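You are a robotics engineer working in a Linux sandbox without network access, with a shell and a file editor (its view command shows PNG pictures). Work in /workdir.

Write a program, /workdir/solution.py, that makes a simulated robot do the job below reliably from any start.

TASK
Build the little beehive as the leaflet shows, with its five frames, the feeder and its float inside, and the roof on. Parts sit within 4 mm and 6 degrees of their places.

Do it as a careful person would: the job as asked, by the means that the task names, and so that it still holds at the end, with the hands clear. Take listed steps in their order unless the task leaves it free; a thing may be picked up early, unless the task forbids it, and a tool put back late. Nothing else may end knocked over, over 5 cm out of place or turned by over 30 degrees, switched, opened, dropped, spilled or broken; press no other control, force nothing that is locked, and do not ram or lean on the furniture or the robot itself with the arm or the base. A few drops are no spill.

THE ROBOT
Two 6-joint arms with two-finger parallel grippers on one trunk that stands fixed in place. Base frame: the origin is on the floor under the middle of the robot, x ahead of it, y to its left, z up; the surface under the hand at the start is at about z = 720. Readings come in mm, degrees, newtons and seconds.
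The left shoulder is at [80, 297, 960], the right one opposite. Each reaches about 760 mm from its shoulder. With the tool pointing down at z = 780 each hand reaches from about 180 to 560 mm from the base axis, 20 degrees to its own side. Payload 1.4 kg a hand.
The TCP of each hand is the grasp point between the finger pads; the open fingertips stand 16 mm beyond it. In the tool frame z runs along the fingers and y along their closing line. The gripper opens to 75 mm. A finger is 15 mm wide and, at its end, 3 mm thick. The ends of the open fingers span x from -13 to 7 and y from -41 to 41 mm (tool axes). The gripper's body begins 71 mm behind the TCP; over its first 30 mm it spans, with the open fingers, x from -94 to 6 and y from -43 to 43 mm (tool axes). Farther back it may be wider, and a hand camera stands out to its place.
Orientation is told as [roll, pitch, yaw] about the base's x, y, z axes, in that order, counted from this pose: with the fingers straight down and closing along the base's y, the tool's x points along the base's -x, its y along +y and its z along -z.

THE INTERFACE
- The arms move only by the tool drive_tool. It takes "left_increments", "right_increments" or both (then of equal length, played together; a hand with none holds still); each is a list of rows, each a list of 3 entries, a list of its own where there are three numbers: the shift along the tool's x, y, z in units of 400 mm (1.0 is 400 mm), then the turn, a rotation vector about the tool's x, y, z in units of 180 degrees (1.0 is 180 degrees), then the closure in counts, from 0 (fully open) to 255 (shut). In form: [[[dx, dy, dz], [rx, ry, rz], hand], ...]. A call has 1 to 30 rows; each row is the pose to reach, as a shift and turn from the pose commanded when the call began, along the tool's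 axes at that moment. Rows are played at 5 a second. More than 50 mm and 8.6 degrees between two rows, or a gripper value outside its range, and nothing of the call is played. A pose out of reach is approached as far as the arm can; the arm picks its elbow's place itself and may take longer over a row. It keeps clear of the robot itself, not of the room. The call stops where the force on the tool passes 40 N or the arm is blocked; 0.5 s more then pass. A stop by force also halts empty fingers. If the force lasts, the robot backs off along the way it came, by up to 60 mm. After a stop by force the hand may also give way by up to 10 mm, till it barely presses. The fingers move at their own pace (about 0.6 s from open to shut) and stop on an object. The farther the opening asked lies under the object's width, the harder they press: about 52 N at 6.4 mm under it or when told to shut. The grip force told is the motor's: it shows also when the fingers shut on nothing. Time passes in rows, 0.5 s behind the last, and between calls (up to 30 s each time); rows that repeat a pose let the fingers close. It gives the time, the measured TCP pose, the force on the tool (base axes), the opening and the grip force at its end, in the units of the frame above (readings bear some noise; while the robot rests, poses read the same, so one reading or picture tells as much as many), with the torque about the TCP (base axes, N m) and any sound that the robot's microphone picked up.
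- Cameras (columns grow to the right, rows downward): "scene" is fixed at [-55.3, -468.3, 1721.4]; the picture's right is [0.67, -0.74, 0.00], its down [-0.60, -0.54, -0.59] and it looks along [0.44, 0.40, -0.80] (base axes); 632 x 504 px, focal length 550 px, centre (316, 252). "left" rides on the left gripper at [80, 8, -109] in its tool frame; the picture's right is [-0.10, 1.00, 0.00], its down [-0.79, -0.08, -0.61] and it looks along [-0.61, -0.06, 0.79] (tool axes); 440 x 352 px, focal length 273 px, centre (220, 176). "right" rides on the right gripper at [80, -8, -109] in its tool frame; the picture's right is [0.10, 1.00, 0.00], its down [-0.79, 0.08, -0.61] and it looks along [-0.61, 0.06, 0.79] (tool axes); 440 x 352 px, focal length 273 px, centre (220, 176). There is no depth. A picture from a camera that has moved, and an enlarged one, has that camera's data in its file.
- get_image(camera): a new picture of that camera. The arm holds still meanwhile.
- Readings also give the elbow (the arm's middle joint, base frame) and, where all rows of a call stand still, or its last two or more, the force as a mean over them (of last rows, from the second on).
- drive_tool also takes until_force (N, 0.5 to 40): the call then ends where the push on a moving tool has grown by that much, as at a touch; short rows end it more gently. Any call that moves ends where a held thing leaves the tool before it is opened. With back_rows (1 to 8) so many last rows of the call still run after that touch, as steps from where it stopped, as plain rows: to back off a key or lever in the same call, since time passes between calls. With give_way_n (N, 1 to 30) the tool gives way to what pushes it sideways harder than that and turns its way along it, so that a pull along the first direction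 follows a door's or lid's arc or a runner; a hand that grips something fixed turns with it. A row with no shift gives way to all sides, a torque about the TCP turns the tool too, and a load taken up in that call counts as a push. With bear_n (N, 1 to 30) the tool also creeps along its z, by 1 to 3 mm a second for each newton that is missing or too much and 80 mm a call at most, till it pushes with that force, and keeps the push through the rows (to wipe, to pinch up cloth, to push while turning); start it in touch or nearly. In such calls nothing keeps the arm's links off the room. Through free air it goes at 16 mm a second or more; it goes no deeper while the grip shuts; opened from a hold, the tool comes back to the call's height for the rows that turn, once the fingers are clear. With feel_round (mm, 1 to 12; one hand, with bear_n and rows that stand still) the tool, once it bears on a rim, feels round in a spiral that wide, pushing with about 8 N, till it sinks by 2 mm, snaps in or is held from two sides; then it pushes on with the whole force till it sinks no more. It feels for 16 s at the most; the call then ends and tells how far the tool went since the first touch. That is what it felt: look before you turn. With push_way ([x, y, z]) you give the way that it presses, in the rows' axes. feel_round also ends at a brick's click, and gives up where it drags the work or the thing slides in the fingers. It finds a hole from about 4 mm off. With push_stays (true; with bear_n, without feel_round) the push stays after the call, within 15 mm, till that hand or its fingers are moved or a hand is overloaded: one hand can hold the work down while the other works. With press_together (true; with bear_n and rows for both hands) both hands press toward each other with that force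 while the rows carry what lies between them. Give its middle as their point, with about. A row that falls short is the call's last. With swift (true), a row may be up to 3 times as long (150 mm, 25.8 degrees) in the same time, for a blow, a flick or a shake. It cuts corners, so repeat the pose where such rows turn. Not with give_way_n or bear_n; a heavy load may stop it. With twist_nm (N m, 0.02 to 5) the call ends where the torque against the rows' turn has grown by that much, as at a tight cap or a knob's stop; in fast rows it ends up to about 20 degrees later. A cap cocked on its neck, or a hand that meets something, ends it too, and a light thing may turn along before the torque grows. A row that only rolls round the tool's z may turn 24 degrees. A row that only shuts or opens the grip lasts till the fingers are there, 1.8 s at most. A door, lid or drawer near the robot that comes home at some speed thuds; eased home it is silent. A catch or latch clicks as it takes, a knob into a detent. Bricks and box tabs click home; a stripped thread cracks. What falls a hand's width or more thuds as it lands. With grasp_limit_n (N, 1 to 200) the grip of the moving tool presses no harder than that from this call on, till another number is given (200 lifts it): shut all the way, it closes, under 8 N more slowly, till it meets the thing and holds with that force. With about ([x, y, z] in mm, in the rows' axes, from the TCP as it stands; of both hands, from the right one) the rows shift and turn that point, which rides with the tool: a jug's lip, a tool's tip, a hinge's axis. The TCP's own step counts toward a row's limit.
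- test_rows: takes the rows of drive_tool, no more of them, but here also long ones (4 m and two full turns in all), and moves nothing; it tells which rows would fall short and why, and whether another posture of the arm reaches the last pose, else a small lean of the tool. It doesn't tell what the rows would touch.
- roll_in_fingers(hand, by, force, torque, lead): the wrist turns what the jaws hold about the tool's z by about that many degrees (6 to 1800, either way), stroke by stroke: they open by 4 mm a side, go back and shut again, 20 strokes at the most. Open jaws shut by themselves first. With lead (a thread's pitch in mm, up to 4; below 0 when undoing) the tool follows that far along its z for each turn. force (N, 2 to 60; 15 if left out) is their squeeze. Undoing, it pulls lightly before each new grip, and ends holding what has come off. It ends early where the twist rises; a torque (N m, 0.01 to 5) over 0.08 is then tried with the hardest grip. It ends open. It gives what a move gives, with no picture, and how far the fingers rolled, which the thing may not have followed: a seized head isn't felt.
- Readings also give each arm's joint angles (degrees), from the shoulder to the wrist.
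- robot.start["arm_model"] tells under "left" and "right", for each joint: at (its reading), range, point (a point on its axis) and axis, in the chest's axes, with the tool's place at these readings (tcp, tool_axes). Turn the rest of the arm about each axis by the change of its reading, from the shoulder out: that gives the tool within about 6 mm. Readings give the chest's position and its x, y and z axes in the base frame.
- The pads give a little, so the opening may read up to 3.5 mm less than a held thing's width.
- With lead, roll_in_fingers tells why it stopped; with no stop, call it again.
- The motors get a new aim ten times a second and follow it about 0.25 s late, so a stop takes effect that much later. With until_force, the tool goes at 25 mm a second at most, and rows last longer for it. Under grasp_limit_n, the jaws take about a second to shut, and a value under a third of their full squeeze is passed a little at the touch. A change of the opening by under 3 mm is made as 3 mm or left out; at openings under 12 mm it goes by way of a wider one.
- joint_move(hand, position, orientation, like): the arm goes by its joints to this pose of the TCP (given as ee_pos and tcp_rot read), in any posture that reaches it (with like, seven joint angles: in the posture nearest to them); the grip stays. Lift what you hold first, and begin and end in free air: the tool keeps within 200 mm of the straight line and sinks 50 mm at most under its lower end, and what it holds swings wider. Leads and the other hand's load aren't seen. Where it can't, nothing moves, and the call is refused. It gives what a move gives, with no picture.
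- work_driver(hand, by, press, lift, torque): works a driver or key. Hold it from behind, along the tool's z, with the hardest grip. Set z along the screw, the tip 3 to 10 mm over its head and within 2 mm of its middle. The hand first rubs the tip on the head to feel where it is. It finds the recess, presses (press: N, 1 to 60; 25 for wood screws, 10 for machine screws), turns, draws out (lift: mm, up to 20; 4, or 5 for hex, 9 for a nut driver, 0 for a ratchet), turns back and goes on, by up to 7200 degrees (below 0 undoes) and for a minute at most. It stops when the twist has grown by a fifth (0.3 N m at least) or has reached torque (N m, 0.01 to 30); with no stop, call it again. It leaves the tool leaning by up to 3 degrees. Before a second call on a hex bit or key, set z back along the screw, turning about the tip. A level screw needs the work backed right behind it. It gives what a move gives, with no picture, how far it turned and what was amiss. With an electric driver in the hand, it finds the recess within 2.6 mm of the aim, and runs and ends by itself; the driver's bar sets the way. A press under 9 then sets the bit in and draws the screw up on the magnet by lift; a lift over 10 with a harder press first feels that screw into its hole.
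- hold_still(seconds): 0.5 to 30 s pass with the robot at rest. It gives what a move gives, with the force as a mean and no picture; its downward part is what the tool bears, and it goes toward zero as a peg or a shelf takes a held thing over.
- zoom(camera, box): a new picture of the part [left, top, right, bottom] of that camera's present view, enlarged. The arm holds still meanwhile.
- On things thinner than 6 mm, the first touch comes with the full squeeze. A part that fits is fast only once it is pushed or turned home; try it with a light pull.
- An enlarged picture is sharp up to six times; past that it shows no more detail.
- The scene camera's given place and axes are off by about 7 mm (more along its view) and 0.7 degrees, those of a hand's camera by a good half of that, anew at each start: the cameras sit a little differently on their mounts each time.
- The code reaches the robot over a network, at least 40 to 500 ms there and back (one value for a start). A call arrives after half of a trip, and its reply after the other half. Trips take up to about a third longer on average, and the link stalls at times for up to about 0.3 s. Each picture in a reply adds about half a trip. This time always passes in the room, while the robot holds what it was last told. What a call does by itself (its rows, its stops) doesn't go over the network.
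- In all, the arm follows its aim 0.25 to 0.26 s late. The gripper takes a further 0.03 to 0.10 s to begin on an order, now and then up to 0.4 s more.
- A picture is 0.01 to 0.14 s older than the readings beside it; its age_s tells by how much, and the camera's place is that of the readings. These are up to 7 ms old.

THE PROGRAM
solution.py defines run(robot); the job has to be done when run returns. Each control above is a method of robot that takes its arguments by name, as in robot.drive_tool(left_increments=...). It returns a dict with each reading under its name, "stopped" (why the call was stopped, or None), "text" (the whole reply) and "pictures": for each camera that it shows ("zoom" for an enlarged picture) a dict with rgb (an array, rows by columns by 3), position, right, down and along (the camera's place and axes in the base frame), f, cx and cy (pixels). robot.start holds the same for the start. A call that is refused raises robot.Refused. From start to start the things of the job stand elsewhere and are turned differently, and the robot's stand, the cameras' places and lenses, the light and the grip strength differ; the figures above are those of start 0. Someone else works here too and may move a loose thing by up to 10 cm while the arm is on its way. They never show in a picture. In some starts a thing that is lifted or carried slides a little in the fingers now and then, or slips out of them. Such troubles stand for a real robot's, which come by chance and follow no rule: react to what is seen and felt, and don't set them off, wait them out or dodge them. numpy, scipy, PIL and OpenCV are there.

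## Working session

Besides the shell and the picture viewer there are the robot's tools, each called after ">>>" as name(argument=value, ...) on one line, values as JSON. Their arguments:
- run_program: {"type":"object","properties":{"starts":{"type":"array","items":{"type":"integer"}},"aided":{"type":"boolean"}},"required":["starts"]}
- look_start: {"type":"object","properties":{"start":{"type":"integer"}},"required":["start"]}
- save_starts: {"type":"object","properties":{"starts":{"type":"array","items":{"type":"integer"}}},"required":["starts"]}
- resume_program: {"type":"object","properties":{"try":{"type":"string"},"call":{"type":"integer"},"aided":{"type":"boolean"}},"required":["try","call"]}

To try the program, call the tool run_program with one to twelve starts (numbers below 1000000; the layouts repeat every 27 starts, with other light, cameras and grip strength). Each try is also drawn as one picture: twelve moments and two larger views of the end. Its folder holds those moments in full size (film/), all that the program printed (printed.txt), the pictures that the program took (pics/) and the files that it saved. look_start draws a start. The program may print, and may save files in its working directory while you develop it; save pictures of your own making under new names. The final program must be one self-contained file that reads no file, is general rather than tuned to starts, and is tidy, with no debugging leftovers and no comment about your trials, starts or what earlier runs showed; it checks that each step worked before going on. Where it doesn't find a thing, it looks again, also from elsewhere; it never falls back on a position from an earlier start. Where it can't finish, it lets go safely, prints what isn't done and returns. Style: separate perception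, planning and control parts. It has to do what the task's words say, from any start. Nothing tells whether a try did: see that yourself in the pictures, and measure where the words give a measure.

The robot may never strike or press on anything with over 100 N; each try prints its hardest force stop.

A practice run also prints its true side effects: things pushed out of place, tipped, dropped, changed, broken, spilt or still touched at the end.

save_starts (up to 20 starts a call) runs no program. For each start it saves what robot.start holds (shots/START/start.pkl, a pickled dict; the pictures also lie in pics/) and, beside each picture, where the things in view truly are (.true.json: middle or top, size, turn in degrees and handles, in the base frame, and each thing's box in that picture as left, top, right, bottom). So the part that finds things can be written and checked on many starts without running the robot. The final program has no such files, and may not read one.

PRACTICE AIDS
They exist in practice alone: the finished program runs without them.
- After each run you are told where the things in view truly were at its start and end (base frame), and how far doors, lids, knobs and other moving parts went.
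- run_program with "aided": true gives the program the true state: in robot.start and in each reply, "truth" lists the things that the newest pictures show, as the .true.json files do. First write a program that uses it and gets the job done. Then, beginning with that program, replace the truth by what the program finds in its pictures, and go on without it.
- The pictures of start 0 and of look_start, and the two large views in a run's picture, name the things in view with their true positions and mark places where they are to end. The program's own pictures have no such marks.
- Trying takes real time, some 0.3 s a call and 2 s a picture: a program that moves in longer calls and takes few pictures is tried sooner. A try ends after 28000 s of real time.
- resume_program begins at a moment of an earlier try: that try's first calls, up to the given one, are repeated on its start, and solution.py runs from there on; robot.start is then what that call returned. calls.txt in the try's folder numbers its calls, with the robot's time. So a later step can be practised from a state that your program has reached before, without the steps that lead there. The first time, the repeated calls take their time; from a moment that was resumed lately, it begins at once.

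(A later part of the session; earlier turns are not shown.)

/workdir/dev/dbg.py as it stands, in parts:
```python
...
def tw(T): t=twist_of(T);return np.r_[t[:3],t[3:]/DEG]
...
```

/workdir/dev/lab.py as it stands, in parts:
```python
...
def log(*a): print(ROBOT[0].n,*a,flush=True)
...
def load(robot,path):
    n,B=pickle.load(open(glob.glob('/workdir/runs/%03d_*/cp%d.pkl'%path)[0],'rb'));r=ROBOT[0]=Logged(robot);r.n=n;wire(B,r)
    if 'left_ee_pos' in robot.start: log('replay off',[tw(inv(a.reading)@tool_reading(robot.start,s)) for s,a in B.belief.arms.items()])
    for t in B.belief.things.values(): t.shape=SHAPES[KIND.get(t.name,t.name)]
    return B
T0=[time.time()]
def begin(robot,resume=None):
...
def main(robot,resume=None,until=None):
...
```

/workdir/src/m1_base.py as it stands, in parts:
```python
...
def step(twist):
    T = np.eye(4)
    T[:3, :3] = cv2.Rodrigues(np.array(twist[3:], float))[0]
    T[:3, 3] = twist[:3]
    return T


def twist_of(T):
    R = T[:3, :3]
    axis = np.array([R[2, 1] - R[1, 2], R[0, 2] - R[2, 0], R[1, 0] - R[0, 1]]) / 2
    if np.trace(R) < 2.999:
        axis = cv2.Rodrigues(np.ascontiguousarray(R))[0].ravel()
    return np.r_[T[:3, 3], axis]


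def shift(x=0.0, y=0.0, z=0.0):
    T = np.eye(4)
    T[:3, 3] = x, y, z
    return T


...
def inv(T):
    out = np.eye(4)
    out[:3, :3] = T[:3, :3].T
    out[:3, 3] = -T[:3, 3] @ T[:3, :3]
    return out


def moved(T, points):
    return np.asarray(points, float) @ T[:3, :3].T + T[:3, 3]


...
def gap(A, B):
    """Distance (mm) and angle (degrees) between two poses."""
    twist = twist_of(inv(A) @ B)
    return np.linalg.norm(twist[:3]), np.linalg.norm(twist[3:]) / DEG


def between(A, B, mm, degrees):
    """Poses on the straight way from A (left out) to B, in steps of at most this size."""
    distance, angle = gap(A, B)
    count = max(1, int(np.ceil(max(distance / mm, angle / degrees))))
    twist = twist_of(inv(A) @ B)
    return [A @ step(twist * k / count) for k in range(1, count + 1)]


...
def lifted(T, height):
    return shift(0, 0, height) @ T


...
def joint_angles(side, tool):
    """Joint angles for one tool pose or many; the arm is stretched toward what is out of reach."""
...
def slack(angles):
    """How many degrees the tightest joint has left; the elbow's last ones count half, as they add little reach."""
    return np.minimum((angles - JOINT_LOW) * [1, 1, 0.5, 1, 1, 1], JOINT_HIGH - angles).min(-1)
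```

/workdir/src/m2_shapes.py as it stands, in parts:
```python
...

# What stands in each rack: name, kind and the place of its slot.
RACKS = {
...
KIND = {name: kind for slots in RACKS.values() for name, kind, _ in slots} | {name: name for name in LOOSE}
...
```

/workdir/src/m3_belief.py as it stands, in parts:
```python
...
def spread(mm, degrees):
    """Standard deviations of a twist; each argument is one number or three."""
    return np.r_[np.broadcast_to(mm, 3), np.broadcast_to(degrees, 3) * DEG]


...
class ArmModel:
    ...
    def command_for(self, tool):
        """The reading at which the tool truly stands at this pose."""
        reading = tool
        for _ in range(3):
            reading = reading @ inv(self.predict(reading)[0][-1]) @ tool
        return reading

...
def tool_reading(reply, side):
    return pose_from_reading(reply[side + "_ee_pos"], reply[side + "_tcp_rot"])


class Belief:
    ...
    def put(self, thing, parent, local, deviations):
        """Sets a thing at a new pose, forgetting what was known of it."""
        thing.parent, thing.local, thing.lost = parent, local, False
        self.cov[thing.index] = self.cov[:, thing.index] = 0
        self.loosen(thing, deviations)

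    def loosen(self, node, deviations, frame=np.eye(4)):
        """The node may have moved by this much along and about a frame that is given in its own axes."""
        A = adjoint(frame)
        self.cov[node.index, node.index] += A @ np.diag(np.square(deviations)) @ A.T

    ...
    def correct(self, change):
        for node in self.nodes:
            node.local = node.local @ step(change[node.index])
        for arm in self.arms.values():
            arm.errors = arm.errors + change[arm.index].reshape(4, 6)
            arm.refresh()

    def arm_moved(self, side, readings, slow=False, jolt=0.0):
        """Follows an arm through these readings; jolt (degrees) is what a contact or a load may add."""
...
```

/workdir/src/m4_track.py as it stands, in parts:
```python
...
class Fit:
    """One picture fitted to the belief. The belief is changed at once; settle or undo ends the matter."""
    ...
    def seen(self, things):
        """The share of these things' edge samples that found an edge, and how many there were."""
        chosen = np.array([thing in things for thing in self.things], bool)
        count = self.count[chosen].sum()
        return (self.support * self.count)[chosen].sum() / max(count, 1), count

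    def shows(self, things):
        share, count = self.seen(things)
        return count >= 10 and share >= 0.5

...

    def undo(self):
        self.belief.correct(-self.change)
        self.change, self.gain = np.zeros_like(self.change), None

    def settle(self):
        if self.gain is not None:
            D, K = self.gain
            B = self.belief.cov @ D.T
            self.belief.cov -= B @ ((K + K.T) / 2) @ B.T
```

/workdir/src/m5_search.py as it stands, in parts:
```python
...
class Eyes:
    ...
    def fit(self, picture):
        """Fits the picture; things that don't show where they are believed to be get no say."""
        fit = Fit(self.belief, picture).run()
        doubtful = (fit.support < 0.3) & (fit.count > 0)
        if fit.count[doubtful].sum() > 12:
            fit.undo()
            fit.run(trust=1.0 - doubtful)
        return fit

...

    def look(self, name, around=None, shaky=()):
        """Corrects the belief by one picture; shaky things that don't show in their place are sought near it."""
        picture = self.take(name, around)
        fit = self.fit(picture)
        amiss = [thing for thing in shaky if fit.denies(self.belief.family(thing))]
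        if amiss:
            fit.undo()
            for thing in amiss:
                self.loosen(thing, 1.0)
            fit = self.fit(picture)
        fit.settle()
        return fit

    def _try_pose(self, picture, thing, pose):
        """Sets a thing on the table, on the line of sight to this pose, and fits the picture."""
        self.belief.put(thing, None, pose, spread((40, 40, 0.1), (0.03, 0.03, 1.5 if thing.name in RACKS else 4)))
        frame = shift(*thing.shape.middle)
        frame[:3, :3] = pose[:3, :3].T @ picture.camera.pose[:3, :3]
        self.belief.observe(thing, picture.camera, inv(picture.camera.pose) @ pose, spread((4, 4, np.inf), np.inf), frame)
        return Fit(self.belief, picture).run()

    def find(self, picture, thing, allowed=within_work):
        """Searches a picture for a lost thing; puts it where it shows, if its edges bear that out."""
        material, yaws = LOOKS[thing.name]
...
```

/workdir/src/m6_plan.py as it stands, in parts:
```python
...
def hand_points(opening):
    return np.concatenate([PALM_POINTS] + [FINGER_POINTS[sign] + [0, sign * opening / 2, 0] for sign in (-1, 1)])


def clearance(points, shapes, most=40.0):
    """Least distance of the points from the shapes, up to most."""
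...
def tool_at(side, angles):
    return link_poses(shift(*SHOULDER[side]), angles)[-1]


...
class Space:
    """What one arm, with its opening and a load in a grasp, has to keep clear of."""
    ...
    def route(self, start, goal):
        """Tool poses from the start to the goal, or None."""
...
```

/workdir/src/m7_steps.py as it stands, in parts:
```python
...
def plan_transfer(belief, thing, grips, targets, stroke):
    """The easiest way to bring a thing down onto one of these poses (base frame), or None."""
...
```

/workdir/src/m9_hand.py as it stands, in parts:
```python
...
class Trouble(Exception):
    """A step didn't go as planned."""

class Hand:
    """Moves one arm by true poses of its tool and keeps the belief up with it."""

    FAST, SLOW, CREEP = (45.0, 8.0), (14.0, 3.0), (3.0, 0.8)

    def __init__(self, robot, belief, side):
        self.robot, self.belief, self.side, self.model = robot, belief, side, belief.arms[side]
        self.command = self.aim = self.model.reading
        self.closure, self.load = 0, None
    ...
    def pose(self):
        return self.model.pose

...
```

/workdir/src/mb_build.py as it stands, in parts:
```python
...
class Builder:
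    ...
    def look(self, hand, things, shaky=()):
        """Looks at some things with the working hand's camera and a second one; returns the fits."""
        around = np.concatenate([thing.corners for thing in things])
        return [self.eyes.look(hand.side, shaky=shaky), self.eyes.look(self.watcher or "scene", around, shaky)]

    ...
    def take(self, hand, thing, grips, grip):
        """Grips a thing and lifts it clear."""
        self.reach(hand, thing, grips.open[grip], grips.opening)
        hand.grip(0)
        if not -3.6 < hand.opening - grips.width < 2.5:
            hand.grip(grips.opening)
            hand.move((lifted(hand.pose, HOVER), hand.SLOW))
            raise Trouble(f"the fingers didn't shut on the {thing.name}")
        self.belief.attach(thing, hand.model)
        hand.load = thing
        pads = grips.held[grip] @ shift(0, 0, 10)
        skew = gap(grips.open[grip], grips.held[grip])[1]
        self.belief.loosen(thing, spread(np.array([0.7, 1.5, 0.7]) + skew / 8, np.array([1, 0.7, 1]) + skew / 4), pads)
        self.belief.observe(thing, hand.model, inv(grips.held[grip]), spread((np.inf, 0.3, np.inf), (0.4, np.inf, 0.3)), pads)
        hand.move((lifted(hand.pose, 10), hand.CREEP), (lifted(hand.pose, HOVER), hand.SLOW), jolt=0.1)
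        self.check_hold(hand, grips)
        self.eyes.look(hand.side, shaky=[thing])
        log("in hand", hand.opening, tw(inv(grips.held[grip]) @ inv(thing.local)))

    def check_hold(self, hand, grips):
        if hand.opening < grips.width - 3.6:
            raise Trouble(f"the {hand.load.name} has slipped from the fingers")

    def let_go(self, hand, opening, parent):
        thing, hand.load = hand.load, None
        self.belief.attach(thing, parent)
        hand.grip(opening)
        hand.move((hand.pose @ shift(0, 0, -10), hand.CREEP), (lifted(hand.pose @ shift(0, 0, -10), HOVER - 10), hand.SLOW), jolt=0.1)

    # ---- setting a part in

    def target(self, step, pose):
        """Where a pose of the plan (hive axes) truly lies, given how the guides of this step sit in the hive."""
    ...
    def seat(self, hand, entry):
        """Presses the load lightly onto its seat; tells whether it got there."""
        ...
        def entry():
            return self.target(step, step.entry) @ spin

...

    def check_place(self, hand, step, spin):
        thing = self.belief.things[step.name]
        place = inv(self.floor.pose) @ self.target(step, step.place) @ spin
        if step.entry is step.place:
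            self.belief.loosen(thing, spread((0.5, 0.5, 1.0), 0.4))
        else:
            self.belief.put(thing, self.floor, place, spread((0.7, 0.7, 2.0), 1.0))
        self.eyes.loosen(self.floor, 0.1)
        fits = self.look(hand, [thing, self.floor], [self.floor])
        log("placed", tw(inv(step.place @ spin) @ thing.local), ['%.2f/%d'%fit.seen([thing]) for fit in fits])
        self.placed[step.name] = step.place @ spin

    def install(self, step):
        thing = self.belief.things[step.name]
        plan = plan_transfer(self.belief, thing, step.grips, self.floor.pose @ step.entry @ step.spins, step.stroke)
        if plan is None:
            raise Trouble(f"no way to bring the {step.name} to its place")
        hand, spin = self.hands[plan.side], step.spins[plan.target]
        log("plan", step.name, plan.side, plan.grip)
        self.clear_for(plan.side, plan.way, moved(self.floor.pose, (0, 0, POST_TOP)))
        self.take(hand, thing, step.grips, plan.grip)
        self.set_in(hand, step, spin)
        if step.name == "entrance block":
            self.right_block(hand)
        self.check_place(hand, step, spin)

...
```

View /workdir/v/a.png

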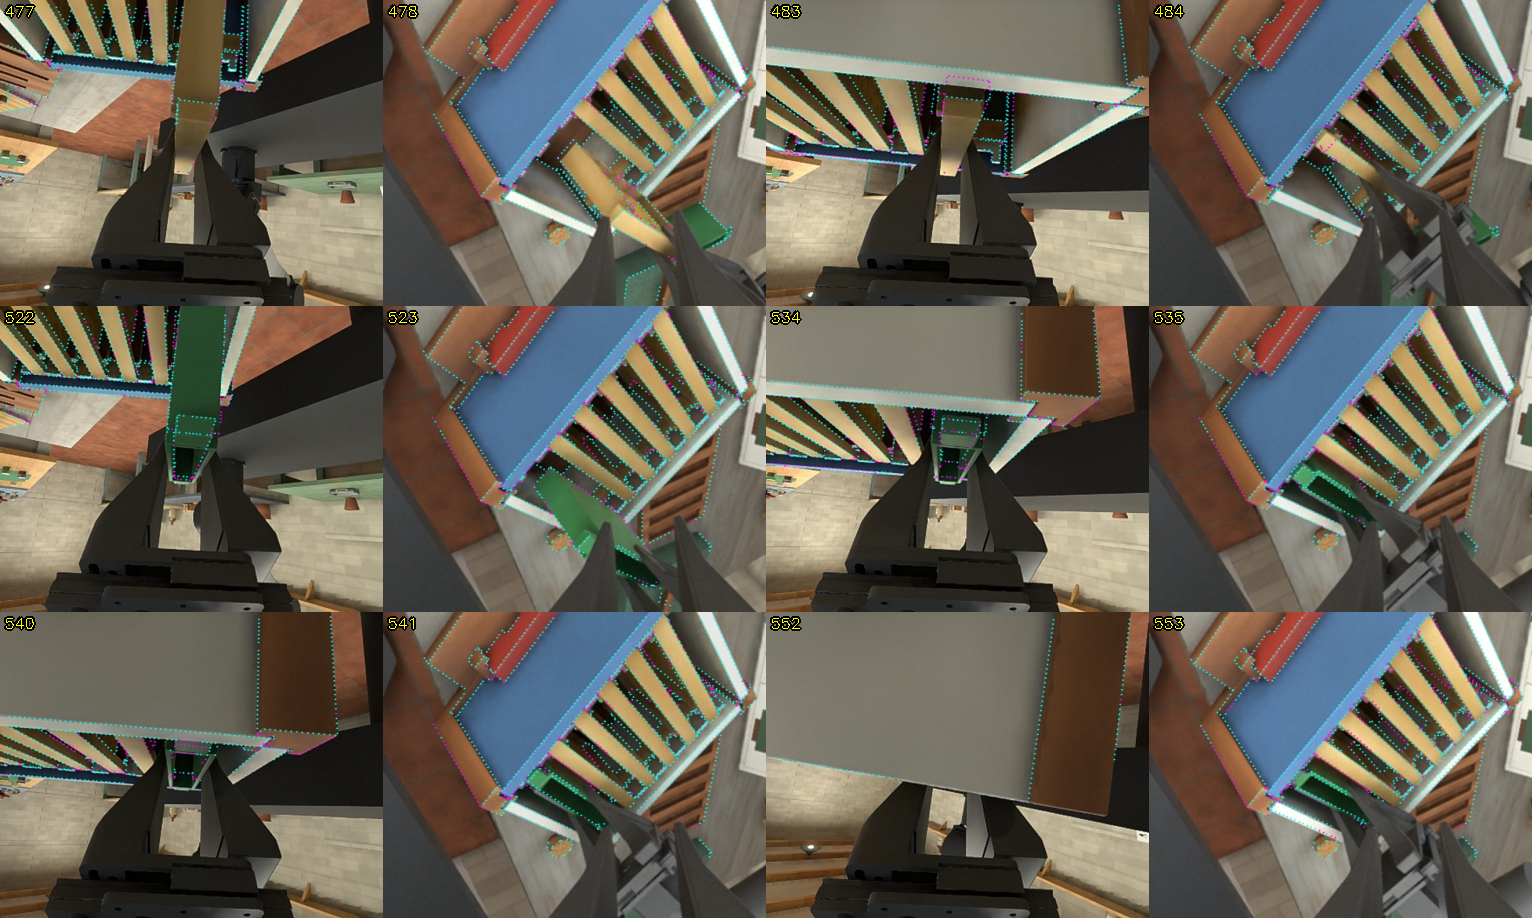

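```bash
cd /workdir; sed -n '517,518p;560,561p' runs/017_start2/calls.txt | cut -c1-400; cd dev; python3 - <<'E'
from lab import *
import pickle
for cp,k in ((503,12),(557,13)):
    n,B=pickle.load(open(f'/workdir/runs/017_start2/cp{cp}.pkl','rb'))
    for t in B.belief.things.values(): t.shape=SHAPES[KIND.get(t.name,t.name)]
    s=STEPS[k];th=B.belief.things[s.name]
    p=plan_transfer(B.belief,th,s.grips,B.floor.pose@s.entry@s.spins,s.stroke);arm=B.belief.arms[p.side]
    print(s.name,arm.errors)
    for T in (p.way[0],p.way[1],p.way[-2],p.way[-1]):
        c=arm.command_for(T);print(c[:3,3],joint_angles(p.side,c),arm.slack(T),clearance(moved(c,hand_points(32)),[(TRUNK,np.eye(4))],60))
E
```

```text
517 750.4 s drive_tool
518 751.5 s drive_tool
560 812.2 s drive_tool
feeder [[-4.1   0.96  0.59 -0.23 -1.12 -0.18]
 [ 0.    0.02 -0.93  0.64  1.16 -0.21]
 [ 0.    0.    0.    0.1   0.14 -0.23]
 [ 0.11  0.06  0.02 -0.14 -0.22 -0.05]]
[ 491.   -172.16  815.16] [ 19.65  28.16 115.41  -0.64  12.83  16.85] 44.807853038166215 60
[ 491.45 -173.13  854.68] [ 19.49  23.12 112.16   7.69  12.74  16.72] 43.15052972431826 60
[299.97  98.42 957.99] [ 49.8   35.52  66.    66.31 -39.49 -70.36] 20.0929013367102 60
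[296.99 101.55 844.39] [ 50.35  40.06  84.88  42.38 -39.37 -69.64] 29.559461886023236 60
float [[-4.22  0.92  0.49 -0.25 -0.95 -0.35]
 [ 0.    0.02 -0.79  0.73  0.88 -0.06]
 [ 0.    0.    0.    0.09  0.14 -0.19]
 [ 0.11  0.45 -0.23 -0.3  -0.21 -0.31]]
[ 282.84 -271.38  739.15] [  0.93  17.52 151.65   1.94 -21.8  -64.41] 23.034143434458798 43.881150768167345
[ 282.26 -271.93  778.72] [  0.79   6.74 149.54  15.01 -21.82 -64.56] 25.26981991752936 43.824617280754026
[295.2   99.63 892.94] [ 55.93  40.33  69.32  61.22 -23.37 -66.26] 21.628464467336684 60
[294.52 100.4  865.03] [ 56.05  41.45  73.85  55.51 -23.35 -66.13] 23.8950312494416 60
```

```bash
cd /workdir; cat > solution.py <<'E'
import sys; sys.path.insert(0,'/workdir/dev')
from lab import *
def run(robot):
    def test(side,poses):
        c=tool_reading(robot.start,side)
        rows=[[(t[:3]/400).tolist(),(t[3:]/np.pi).tolist(),140] for t in (twist_of(inv(c)@T) for T in poses)]
        r=robot.test_rows(**{side+'_increments':rows});print({k:v for k,v in r.items() if k!='pictures'})
    test('right',[tool_at('right',a) for a in ([.79,0,130,40,-21.8,-64.5],[0.79,6.74,149.54,15.01,-21.82,-64.56],[0.93,17.52,151.65,1.94,-21.8,-64.41])])
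    test('right',[tool_at('right',a) for a in ([49.8,35.52,66.,66.31,-39.49,-70.36],[50.35,40.06,84.88,42.38,-39.37,-69.64])])
    test('right',[tool_at('right',a) for a in ([0,10,160,10,0,0],[0,10,170,10,0,0],[0,0,160,30,0,0])])
    print(robot.start['arm_model']['right'])
E
```

```text
(no output)
```

>>> run_program(starts=[2])

```text
start 2: the program ran to its end; ended at 1 s after 3 calls; force stops 0; side effects: none; picture: runs/018_start2/film.png
truly, at the start (base frame, mm): hive floor middle [441.0, 185.0, 785.0], turned 97.0 degrees; hive end wall middle [475.0, 580.0, 785.0], turned -90.0 degrees; hive end wall middle [475.0, 543.0, 785.0], turned -90.0 degrees; hive front wall middle [475.0, 500.0, 785.0], turned 0.0 degrees; hive back wall middle [475.0, 447.0, 785.0], turned 0.0 degrees; notched runner middle [475.0, 403.0, 743.0], turned 0.0 degrees; notched runner middle [475.0, 370.0, 743.0], turned 0.0 degrees; comb frame middle [505.0, 28.0, 774.0], turned -90.0 degrees; comb frame middle [505.0, -12.0, 774.0], turned -90.0 degrees; comb frame middle [505.0, -52.0, 774.0], turned -90.0 degrees; comb frame middle [505.0, -92.0, 774.0], turned -90.0 degrees; comb frame middle [505.0, -132.0, 774.0], turned -90.0 degrees; syrup feeder middle [505.0, -172.0, 774.0], turned -90.0 degrees; feeder float middle [291.0, -266.0, 726.0], turned 158.0 degrees; entrance block middle [291.0, 600.0, 735.0], turned 76.0 degrees; crown board middle [513.0, 765.0, 734.0], turned 152.0 degrees
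truly, at the end (base frame, mm): hive floor middle [441.0, 185.0, 785.0], turned 97.0 degrees; hive end wall middle [475.0, 580.0, 785.0], turned -90.0 degrees; hive end wall middle [475.0, 543.0, 785.0], turned -90.0 degrees; hive front wall middle [475.0, 500.0, 785.0], turned 0.0 degrees; hive back wall middle [475.0, 447.0, 785.0], turned 0.0 degrees; notched runner middle [475.0, 403.0, 743.0], turned 0.0 degrees; notched runner middle [475.0, 370.0, 743.0], turned 0.0 degrees; comb frame middle [505.0, 28.0, 774.0], turned -90.0 degrees; comb frame middle [505.0, -12.0, 774.0], turned -90.0 degrees; comb frame middle [505.0, -52.0, 774.0], turned -90.0 degrees; comb frame middle [505.0, -92.0, 774.0], turned -90.0 degrees; comb frame middle [505.0, -132.0, 774.0], turned -90.0 degrees; syrup feeder middle [505.0, -172.0, 774.0], turned -90.0 degrees; feeder float middle [291.0, -266.0, 726.0], turned 158.0 degrees; entrance block middle [291.0, 600.0, 735.0], turned 76.0 degrees; crown board middle [513.0, 765.0, 734.0], turned 152.0 degrees
{'stopped': None, 'text': 'every row is in reach', 'every row is in reach': ''}
{'stopped': None, 'text': 'every row is in reach', 'every row is in reach': ''}
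{'stopped': None, 'text': "right hand would fall short: row 1, 2, 3 (row 1: the arm would meet the robot's body; short by 79.0 mm and 0.0 degrees; no clear posture reaches the last pose from here)", 'right hand would fall short': "row 1, 2, 3 (row 1: the arm would meet the robot's body; short by 79.0 mm and 0.0 degrees; no clear posture reaches the last pose from here)"}
{'at': [-21.19, 5.78, 0.0, 95.03, 79.16, 90.29, -20.85], 'range': [[-148.0, 173.0], [-88.0, 118.0], [0.0, 0.0], [2.0, 175.0], [-88.0, 88.0], [2.0, 178.0], [-118.0, 118.0]], 'point': [[60.0, -300.0, -40.9], [78.7, -307.2, 0.0], [78.7, -307.2, 0.0], [103.5, -316.8, 262.7], [338.3, -407.9, 275.6], [375.2, -422.2, 201.6], [338.3, -408.1, 166.3]], 'axis': [[0.0, 0.0, 1.0], [0.3615, 0.9324, 0.0], [0.0, 0.0, 0.0], [0.3615, 0.9324, 0.0], [0.3615, 0.9324, 0.0], [-0.9324, 0.3615, -0.0003], [-0.0015, -0.0048, -1.0]], 'slides': [False, False, False, False, False, False, False], 'tcp': [294.1, -408.5, 35.4], 'tool_axes': [[-1.0, 0.0061, 0.0015], [0.0061, 1.0, -0.0048], [-0.0015, -0.0048, -1.0]]}
```

```bash
cd /workdir; cat > solution.py <<'E'
import sys; sys.path.insert(0,'/workdir/dev')
from lab import *
def run(robot):
    side='right';C=[tool_reading(robot.start,side)]
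    def go(name,poses,**o):
        rows=[[(t[:3]/400).tolist(),(t[3:]/np.pi).tolist(),255] for t in (twist_of(inv(C[0])@T) for T in poses)]
        r=robot.drive_tool(right_increments=rows,**o);C[0]=poses[-1];R=tool_reading(r,side)
        print('%-8s'%name,'cmd',C[0][:3,3],'read-cmd',R[:3,3]-C[0][:3,3],tw(R@inv(C[0]))[3:],r['right_force'],r['stopped'],[l for l in r['text'].split('\n') if 'went' in l]);return R
    def to(name,T,pace=(40,8),**o): return go(name,between(C[0],T,*pace),**o)
    P=shift(310,-380,736)@DOWN
    to('over',lifted(P,40));to('down',lifted(P,30),(3,1))
    for o in (dict(bear_n=8,feel_round=3),dict(bear_n=8),dict(bear_n=8,feel_round=3)):
        R=to('touch',lifted(P,0),(4,1));
        R=go('bear',[C[0]]*(1 if 'feel_round' in o else 5),push_way=[0,0,1],**o)
        go('rest',[C[0]]*3)
        to('up',lifted(C[0],40));R=to('down',lifted(C[0],-10),(3,1));C[0]=shift(*(R[:3,3]-C[0][:3,3]))@C[0]
    to('until',lifted(P,-30),(4,1),until_force=8);go('rest',[C[0]]*3)
    to('up',lifted(C[0],40));R=to('down',lifted(C[0],-10),(3,1))
E
```

```text
(no output)
```

>>> run_program(starts=[2])

```text
start 2: the program ran to its end; ended at 64 s after 21 calls; force stops 0; side effects: none; picture: runs/019_start2/film.png
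truly, at the start (base frame, mm): hive floor middle [441.0, 185.0, 785.0], turned 97.0 degrees; hive end wall middle [475.0, 580.0, 785.0], turned -90.0 degrees; hive end wall middle [475.0, 543.0, 785.0], turned -90.0 degrees; hive front wall middle [475.0, 500.0, 785.0], turned 0.0 degrees; hive back wall middle [475.0, 447.0, 785.0], turned 0.0 degrees; notched runner middle [475.0, 403.0, 743.0], turned 0.0 degrees; notched runner middle [475.0, 370.0, 743.0], turned 0.0 degrees; comb frame middle [505.0, 28.0, 774.0], turned -90.0 degrees; comb frame middle [505.0, -12.0, 774.0], turned -90.0 degrees; comb frame middle [505.0, -52.0, 774.0], turned -90.0 degrees; comb frame middle [505.0, -92.0, 774.0], turned -90.0 degrees; comb frame middle [505.0, -132.0, 774.0], turned -90.0 degrees; syrup feeder middle [505.0, -172.0, 774.0], turned -90.0 degrees; feeder float middle [291.0, -266.0, 726.0], turned 158.0 degrees; entrance block middle [291.0, 600.0, 735.0], turned 76.0 degrees; crown board middle [513.0, 765.0, 734.0], turned 152.0 degrees
truly, at the end (base frame, mm): hive floor middle [441.0, 185.0, 785.0], turned 97.0 degrees; hive end wall middle [475.0, 580.0, 785.0], turned -90.0 degrees; hive end wall middle [475.0, 543.0, 785.0], turned -90.0 degrees; hive front wall middle [475.0, 500.0, 785.0], turned 0.0 degrees; hive back wall middle [475.0, 447.0, 785.0], turned 0.0 degrees; notched runner middle [475.0, 403.0, 743.0], turned 0.0 degrees; notched runner middle [475.0, 370.0, 743.0], turned 0.0 degrees; comb frame middle [505.0, 28.0, 774.0], turned -90.0 degrees; comb frame middle [505.0, -12.0, 774.0], turned -90.0 degrees; comb frame middle [505.0, -52.0, 774.0], turned -90.0 degrees; comb frame middle [505.0, -92.0, 774.0], turned -90.0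 degrees; comb frame middle [505.0, -132.0, 774.0], turned -90.0 degrees; syrup feeder middle [505.0, -172.0, 774.0], turned -90.0 degrees; feeder float middle [291.0, -266.0, 726.0], turned 158.0 degrees; entrance block middle [291.0, 600.0, 735.0], turned 76.0 degrees; crown board middle [513.0, 765.0, 734.0], turned 152.0 degrees
over     cmd [ 310. -380.  776.] read-cmd [ 1.2 -3.2  1.1] [-0.2  0.2  0.1] [0.6, 0.0, 2.1] None []
down     cmd [ 310. -380.  766.] read-cmd [ 0.4 -1.  -0.2] [-0.2  0.3  0.1] [-0.2, -1.5, 1.8] None []
touch    cmd [ 310. -380.  736.] read-cmd [-0.2 -0.6  1.1] [ 0.1  0.2 -0.1] [0.0, 0.1, 1.2] None []
bear     cmd [ 310. -380.  736.] read-cmd [-0.2  0.1 -1.1] [0.2 0.5 0.5] [-2.3, 0.6, 10.6] None ['the right tool went since the first touch: [0.0, 0.1, 0.0]']
rest     cmd [ 310. -380.  736.] read-cmd [-0.2  0.1 -1.1] [0.2 0.5 0.6] [-2.9, 0.5, 11.0] None []
up       cmd [ 310. -380.  776.] read-cmd [ 2.1  0.5 -3.6] [0.1 0.1 0.3] [0.0, -0.7, -2.5] None []
down     cmd [ 310. -380.  766.] read-cmd [ 1.5 -0.9 -2.7] [0.1 0.2 0.1] [-1.6, 0.4, 0.3] None []
touch    cmd [ 310. -380.  736.] read-cmd [1.9 0.4 0.3] [0.1 0.1 0.2] [0.0, -1.1, 2.0] None []
bear     cmd [ 310. -380.  736.] read-cmd [ 1.4  0.2 -0.9] [0.1 0.4 0.2] [1.4, 0.5, 8.4] None []
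rest     cmd [ 310. -380.  736.] read-cmd [ 1.4  0.2 -0.9] [0.1 0.4 0.2] [0.9, -0.4, 9.1] None []
up       cmd [ 310. -380.  776.] read-cmd [ 1.6  0.6 -4.6] [-0.   0.1  0.2] [-0.4, -0.1, -2.3] None []
down     cmd [ 310. -380.  766.] read-cmd [ 2.   0.7 -2.8] [-0.   0.1  0.2] [0.2, -0.4, 1.1] None []
touch    cmd [ 310. -380.  736.] read-cmd [-0.7  1.  -0.2] [-0.   0.1  0.1] [0.3, -0.4, 2.0] None []
bear     cmd [ 310. -380.  736.] read-cmd [-0.7  0.6 -0.6] [ 0.51  1.   -1.1 ] [2.5, 0.2, 9.1] None ['the right tool went since the first touch: [0.1, 0.3, 0.1]']
rest     cmd [ 310. -380.  736.] read-cmd [-0.8  0.9 -0.6] [ 0.51  0.9  -1.  ] [2.2, -0.1, 9.8] None []
up       cmd [ 310. -380.  776.] read-cmd [ 1.7  0.  -4.5] [ 0.3  0.1 -0.3] [0.0, -0.4, -2.3] None []
down     cmd [ 310. -380.  766.] read-cmd [ 2.6 -0.4 -3.7] [ 0.3 -0.  -0.3] [-0.2, -0.2, 2.4] None []
until    cmd [ 310. -380.  706.] read-cmd [ 2.2  0.2 29.4] [ 0.2  0.1 -0.2] [2.6, -1.5, 3.0] stopped in row 10 (right hand): the force on the tool changed by as much as was asked; the commanded pose now lies on the row's line, as far along as the tool got []
rest     cmd [ 310. -380.  706.] read-cmd [ 2.1 -0.2 29.5] [ 0.2 -0.  -0.3] [2.6, -0.4, 1.0] None []
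up       cmd [ 310. -380.  746.] read-cmd [ 0.2 -1.3 27.8] [ 0.2 -0.  -0.3] [0.1, -0.6, -1.5] None []
down     cmd [ 310. -380.  736.] read-cmd [ 1.2 -0.8 30.2] [ 0.2 -0.  -0.2] [0.3, 0.6, 1.8] None []
```

```bash
cd /workdir; python3 -c "
import cv2,numpy as np
r='runs/017_start2/ov/'
im=[cv2.imread(r+'%04d.jpg'%n) for n in (269,304,287,254)]
from PIL import Image
a=[cv2.resize(i,None,fx=1.15,fy=1.15,interpolation=cv2.INTER_CUBIC) for i in im]
cv2.imwrite('v/a.png',np.vstack([np.hstack(a[:2]),np.hstack(a[2:])]))" || ls runs/017_start2/ov | head -30
```

```text
(no output)
```

View /workdir/v/a.png

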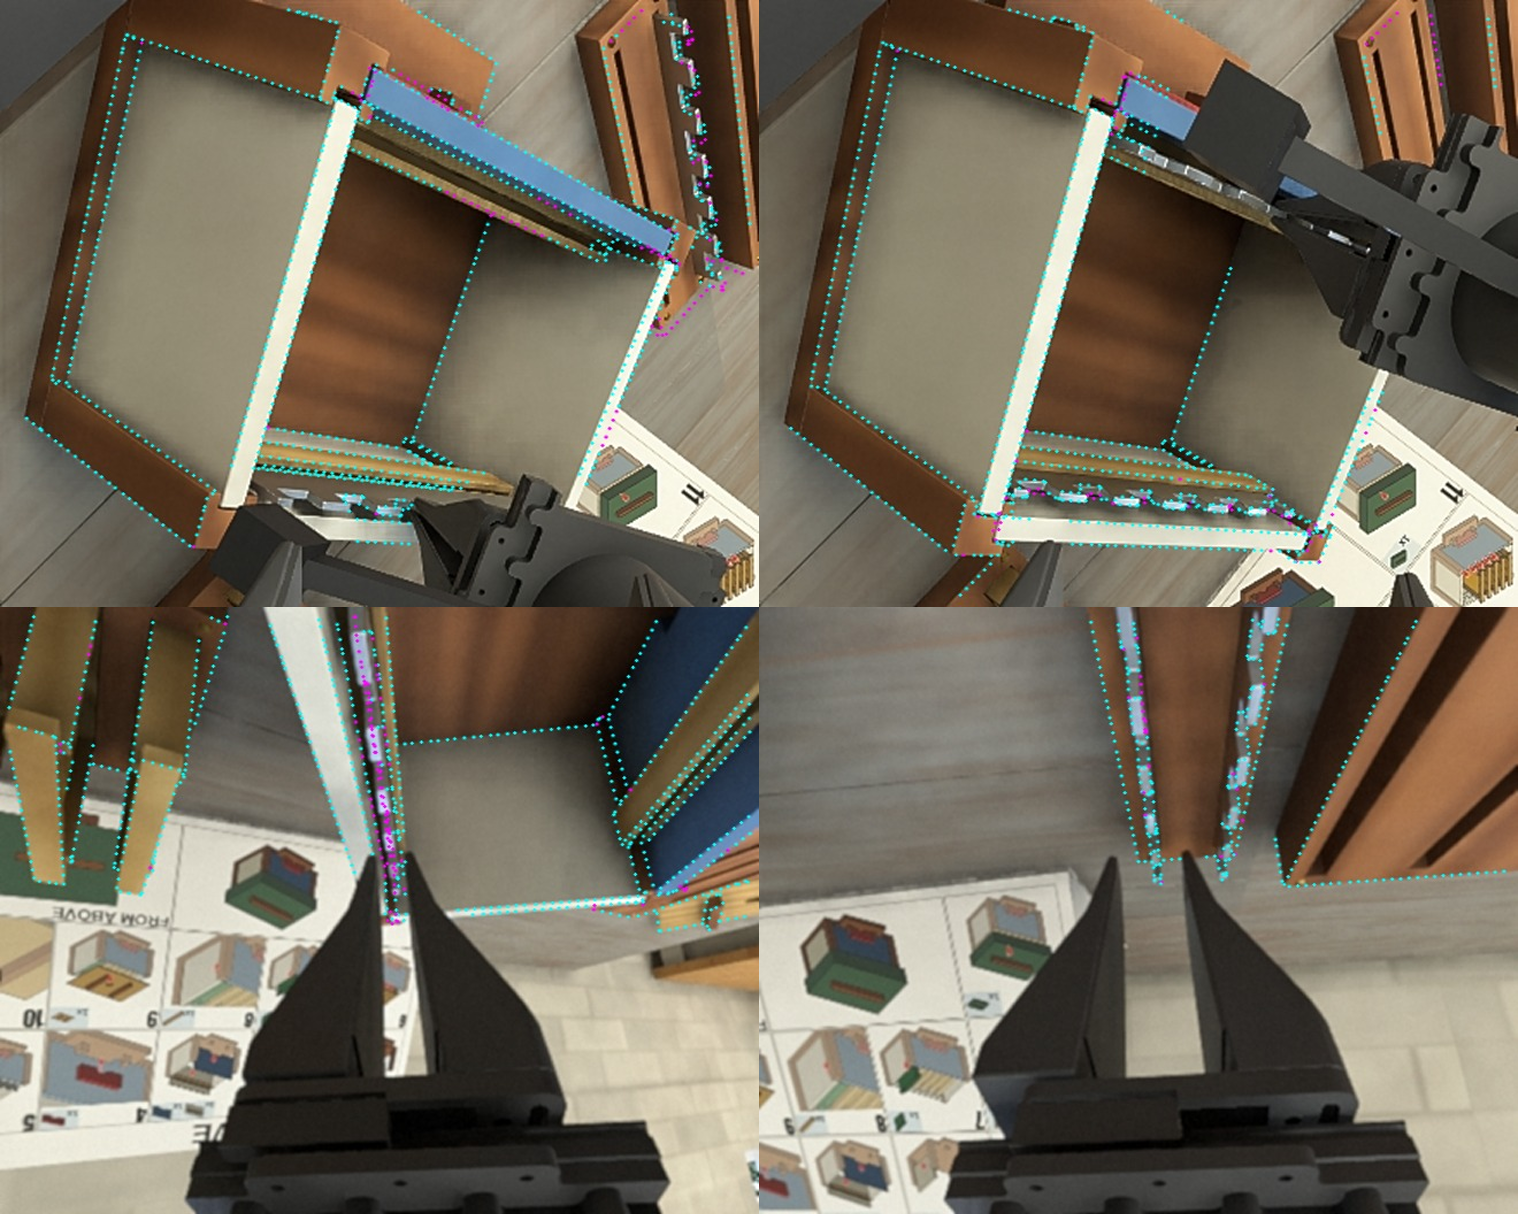

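```bash
cd /workdir; cat > dev/sub.py <<'E'
def sub(p,a,b,n=1):
    p='/workdir/src/'+p if '/' not in p else p
    s=open(p).read();assert s.count(a)==n,(p,a,s.count(a));open(p,'w').write(s.replace(a,b))
def cut(p,a,b,new):
    "replace from marker a up to marker b (None: end)"
    p='/workdir/src/'+p if '/' not in p else p
    s=open(p).read();i=s.index(a);j=len(s) if b is None else s.index(b,i);open(p,'w').write(s[:i]+new+s[j:])
E
cd dev; python3 - <<'E'
from sub import *
cut('m9_hand.py','class Hand:',None,'''class Dropped(Trouble):
    """A part has slipped out of the fingers."""


class Hand:
    """Moves one arm by true poses of its tool and keeps the belief up with it."""

    FAST, SLOW, CREEP = (45.0, 8.0), (14.0, 3.0), (3.0, 0.8)

    def __init__(self, robot, belief, side):
        self.robot, self.belief, self.side, self.model = robot, belief, side, belief.arms[side]
        self.command = self.model.reading
        self.closure, self.load, self.hold = 0, None, 0.0

    @property
    def pose(self):
        return self.model.pose

    @property
    def opening(self):
        return self.model.opening

    def space(self):
        return Space(self.belief, self.side, self.opening, self.load, self.load and inv(self.load.local))

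    def _play(self, commands, slow, jolt, **options):
        """Plays commanded poses; returns why the robot stopped, if it did."""
        for first in range(0, len(commands), 30):
            chunk = commands[first:first + 30]
            twists = [twist_of(inv(self.command) @ T) for T in chunk]
            rows = [[(t[:3] / 400).tolist(), (t[3:] / np.pi).tolist(), self.closure] for t in twists]
            reply = self.robot.drive_tool(**{self.side + "_increments": rows}, **options)
            reading, stopped = tool_reading(reply, self.side), reply["stopped"]
            self.model.opening = reply[self.side + "_grip_width"]
            self.belief.arm_moved(self.side, chunk[:-1] * (not stopped) + [reading], slow and not stopped, jolt)
            self.command = reading if stopped else chunk[-1]
            if self.load is not None and self.opening < max(self.hold - 3, self.hold / 2):
                raise Dropped(f"the {self.load.name} has slipped out of the fingers")
            if stopped:
                return stopped
        return None

    def move(self, *legs, jolt=0.0, **options):
        """Goes straight to each of these poses in turn; a leg is a pose and a pace."""
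        commands, last = [self.command], self.pose
        for goal, pace in legs:
            for T in between(last, goal, 25, 5):
                commands += between(commands[-1], self.model.command_for(T), *pace)
            last = goal
        return self._play(commands[1:], True, jolt, **options)

    def learn(self, share):
        """After a move in free air: counts later rows from nearer to where the arm came to rest."""
        self.command = self.command @ step(share * twist_of(inv(self.command) @ self.model.reading))

    def grip(self, opening, **options):
        closure = int(round(255 * (1 - np.clip(opening, 0, 75) / 75)))
        if closure != self.closure:
            self.closure = closure
            self._play([self.command] * 3, True, 0.05, **options)
        return self.opening

    def bear(self, force, feel=None):
        """Creeps straight down till it pushes with this force; with feel (mm) it seeks an opening that far around."""
        options, before = {} if feel is None else {"feel_round": feel}, self.model.reading[:3, 3]
        way = self.command[:3, :3].T @ (self.model.command_for(lifted(self.pose, -30))[:3, 3] - before)
        command = self.command.copy()
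        self._play([self.command] * (1 if feel else 5), True, 0.1, bear_n=force, push_way=(way / np.linalg.norm(way)).tolist(), **options)
        command[:3, 3] = self.model.reading[:3, 3] - [0, 0, force / 2]
        self.command = command

    def travel(self, goal):
        way = self.space().route(self.pose, goal)
        if way is None:
            raise Trouble(f"no clear way for the {self.side} hand")
        rows, last = [], self.command
        commands = [self.model.command_for(T) for T in way]
        for command, following in zip(commands, commands[1:] + [None]):
            if following is None or (np.array(gap(last, following)) > self.FAST).any():
                rows += between(last, command, *self.FAST)
                last = command
        stopped = self._play(rows, False, 0.0)
        if stopped or gap(self.model.reading, last)[0] > 20:
            self.learn(1.0)
            raise Trouble(f"the {self.side} hand didn't get where it was sent: {stopped}")
        self.learn(0.4)
''')
cut('m5_search.py','    def look(self, name','    def _try_pose','''    def look(self, name, around=None, shaky=()):
        """Corrects the belief by one picture; a shaky thing is taken to have moved if that explains the picture clearly better."""
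        picture = self.take(name, around)
        fit = self.fit(picture)
        for thing in shaky:
            family = self.belief.family(thing)
            share, count = fit.seen(family)
            if count >= 10 and share < 0.72:
                cov = self.belief.cov.copy()
                fit.undo()
                self.loosen(thing, 1.0)
                other = self.fit(picture)
                if other.shows(family) and other.seen(family)[0] > share + 0.1 + 3 / count:
                    log("moved", thing.name, "%.2f/%d ->" % (share, count), "%.2f/%d" % other.seen(family))
                    fit = other
                else:
                    other.undo()
                    self.belief.cov = cov
                    fit.redo()
        fit.settle()
        return fit

''')
cut('m4_track.py','    def undo(self):','    def settle','''    def undo(self):
        self.belief.correct(-self.change)

    def redo(self):
        self.belief.correct(self.change)

''')
sub('m5_search.py','''            fit.undo()
            fit.run(trust=1.0 - doubtful)
''','''            fit.undo()
            fit = Fit(self.belief, picture).run(trust=1.0 - doubtful)
''')
sub('m3_belief.py','''    def loosen(self, node,''','''    def seat(self, thing, parent, place, play):
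        """The thing sits in a place (the parent's axes) that leaves it this much play."""
        off = twist_of(inv(parent.pose @ place) @ thing.pose)
        self.put(thing, parent, place @ step(np.clip(off, -play, play)), play)

    def loosen(self, node,''')
sub('m2_shapes.py','''# What stands in each rack''','''# How far a part strays in its seat (standard deviations: mm along, and degrees about, its axes).
PLAY = {
    "end wall": ((1.2, 0.3, 0.1), (0.25, 0.1, 0.2)), "back wall": ((1.2, 0.3, 0.1), (0.25, 0.1, 0.2)),
    "front wall": ((1.2, 0.3, 0.1), (0.25, 0.1, 0.2)), "entrance block": ((0.5, 0.9, 0.1), (0.5, 0.1, 0.8)),
    "runner": ((0.4, 0.15, 0.15), (0.7, 0.1, 0.1)), "frame": ((1.4, 0.6, 0.2), (0.4, 0.1, 0.5)),
    "feeder": ((1.4, 0.6, 0.2), (0.4, 0.1, 0.5)), "float": ((2.5, 1.2, 1), (0.5, 0.5, 1)),
    "crown board": ((1, 1, 0.2), (0.1, 0.1, 0.5)), "cork": ((0.7, 0.7, 0.5), (0.5, 0.5, 0.5)), "roof": ((2, 2, 0.5), (0.2, 0.2, 1)),
}

# What stands in each rack''')
cut('mb_build.py','    def check_place(','    def install(','''    def check_place(self, hand, step, spin):
        thing = self.belief.things[step.name]
        parent = self.belief.things[step.guides[0]] if len(step.guides) == 1 else self.floor
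        self.belief.seat(thing, parent, inv(parent.pose) @ self.target(step, step.place) @ spin, spread(*PLAY[KIND[step.name]]))
        self.eyes.loosen(self.floor, 0.1)
        fits = self.look(hand, [thing, self.floor], [self.floor])
        log("placed", tw(inv(self.floor.pose @ step.place @ spin) @ thing.pose), ['%.2f/%d'%fit.seen([thing]) for fit in fits])
        self.placed[step.name] = step.place @ spin

''')
cut('mb_build.py','    def check_hold(','    def let_go(','')
s=open('../src/mb_build.py').read()
import re
s=re.sub(r' +self.check_hold\(.*\)\n','',s)
s=s.replace('        hand.load = thing\n','        hand.load, hand.hold = thing, hand.opening\n')
s=s.replace('''HOVER - 10), hand.SLOW), jolt=0.1)
''','''HOVER - 10), hand.SLOW), jolt=0.1)
        hand.learn(0.8)
''')
open('../src/mb_build.py','w').write(s)
sub('/workdir/dev/lab.py',"    return B\nT0","    return B\nT0")
E
cd ..; cat > solution.py <<'E'
import sys; sys.path.insert(0,'/workdir/dev')
from lab import *
def run(robot): main(robot,resume=(17,459),until='cork')
E
```

```text
(no output)
```

>>> resume_program(try="017_start2", call=459)

```text
start 2: the program crashed; ended at 853 s after 125 calls; force stops 0; side effects: hv crown is still touched; picture: runs/020_start2/film.png
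truly, at the start (base frame, mm): hive floor middle [441.0, 185.0, 785.0], turned 97.0 degrees; hive end wall middle [475.0, 580.0, 785.0], turned -90.0 degrees; hive end wall middle [475.0, 543.0, 785.0], turned -90.0 degrees; hive front wall middle [475.0, 500.0, 785.0], turned 0.0 degrees; hive back wall middle [475.0, 447.0, 785.0], turned 0.0 degrees; notched runner middle [475.0, 403.0, 743.0], turned 0.0 degrees; notched runner middle [475.0, 370.0, 743.0], turned 0.0 degrees; comb frame middle [505.0, 28.0, 774.0], turned -90.0 degrees; comb frame middle [505.0, -12.0, 774.0], turned -90.0 degrees; comb frame middle [505.0, -52.0, 774.0], turned -90.0 degrees; comb frame middle [505.0, -92.0, 774.0], turned -90.0 degrees; comb frame middle [505.0, -132.0, 774.0], turned -90.0 degrees; syrup feeder middle [505.0, -172.0, 774.0], turned -90.0 degrees; feeder float middle [291.0, -266.0, 726.0], turned 158.0 degrees; entrance block middle [291.0, 600.0, 735.0], turned 76.0 degrees; crown board middle [513.0, 765.0, 734.0], turned 152.0 degrees
truly, at the end (base frame, mm): hive floor middle [341.0, 167.0, 785.0], turned -145.0 degrees; hive end wall middle [439.0, 212.0, 792.0], turned -145.0 degrees; hive end wall middle [265.0, 90.0, 792.0], turned -145.0 degrees; hive front wall middle [313.0, 209.0, 792.0], turned 35.0 degrees; hive back wall middle [393.0, 96.0, 792.0], turned -145.0 degrees; notched runner middle [316.0, 205.0, 828.0], turned 35.0 degrees; notched runner middle [390.0, 101.0, 828.0], turned 35.0 degrees; comb frame middle [415.0, 195.0, 794.0], turned -145.0 degrees; comb frame middle [390.0, 179.0, 794.0], turned -145.0 degrees; comb frame middle [366.0, 161.0, 794.0], turned -145.0 degrees; comb frame middle [341.0, 144.0, 794.0],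 turned -145.0 degrees; comb frame middle [316.0, 129.0, 794.0], turned 35.0 degrees; syrup feeder middle [291.0, 111.0, 794.0], turned 35.0 degrees; entrance block middle [302.0, 224.0, 750.0], turned 35.0 degrees; crown board middle [508.0, 764.0, 808.0], turned 152.0 degrees; feed hole cork middle [293.0, -74.0, 732.0], turned -32.0 degrees
lign [ 1.3  -0.51  0.9   0.01 -0.26  0.19] 0.26
523 moved feeder 0.46/73 -> 0.70/72
523 align [-1.15 -0.42  2.82  0.08  1.06  0.11] 1.98
526 align [-3.85  0.54 -5.3  -0.06  1.16  0.55] 0.48
529 align [-1.2   1.06 -7.08 -0.15  0.95  0.05] 0.48
532 moved feeder 0.31/67 -> 0.59/72
532 pushed [ 6.81 -0.37  6.02 -0.37  1.56 -0.34]
533 !! stopped in row 1 (right hand): it sank and bears again, or is held from two sides; the commanded pose is now the measured one []
535 moved feeder 0.60/62 -> 0.75/67
535 felt [ 0.19 -3.49  2.2  -2.86 -1.29  0.42]
538 down [-5.59 -1.91 -2.43 -2.26 -0.47  0.6 ]
542 placed [ 1.29 -0.61 -0.74 -1.06 -0.12 -1.54] ['0.45/85', '0.68/93']
542 == checkpoint float t=508
542 plan float right 7
549 reach float [-1.17  0.2  -0.55 -0.03 -0.5  -0.12]
552 in hand 10.8 [-0.49  0.13  0.21  0.02 -0.15 -0.01]
559 align [-2.83  0.46  3.35 -0.06  0.38 -0.15] 0.29
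562 align [-1.1  -1.6   1.48 -0.03  0.2  -0.18] 0.22
565 align [-0.96 -0.19  0.65 -0.04 -0.02 -0.05] 0.18
566 !! None ['heard: thud']
569 placed [ 0.26  1.47  0.15 -0.72 -0.17 -1.56] ['0.52/24', '0.00/0']
569 == checkpoint crown board t=557
569 site 1 [411.14  96.17] -149.1000167853498 []
569 plan crown board left 158
577 reach crown board [-1.39 -1.89 -2.29  0.3   0.17  0.04]
579 reach crown board [ 0.34 -0.72 -0.38 -0.19 -0.03  0.05]
582 in hand 13.6 [-0.63  0.07 -0.04 -0.11  0.03  0.13]
Traceback (most recent call last):
  File "solution.py", line 3, in run
    def run(robot): main(robot,resume=(17,459),until='cork')
                    ~~~~^^^^^^^^^^^^^^^^^^^^^^^^^^^^^^^^^^^^
  File "/workdir/dev/lab.py", line 54, in main
    B.do(k)
    ~~~~^^^
  File "/workdir/src/mb_build.py", line 295, in do
    return self.install(STEPS[k])
           ~~~~~~~~~~~~^^^^^^^^^^
  File "/workdir/src/mb_build.py", line 228, in install
    self.set_in(hand, step, spin)
    ~~~~~~~~~~~^^^^^^^^^^^^^^^^^^
  File "/workdir/src/mb_build.py", line 184, in set_in
    hand.travel(entry() @ shift(0, 0, step.stroke) @ inv(thing.local))
    ~~~~~~~~~~~^^^^^^^^^^^^^^^^^^^^^^^^^^^^^^^^^^^^^^^^^^^^^^^^^^^^^^^
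  File "/workdir/src/m9_hand.py", line 96, in travel
    raise Trouble(f"the {self.side} hand didn't get where it was sent: {stopped}")
m9_hand.Trouble: the left hand didn't get where it was sent: None
```

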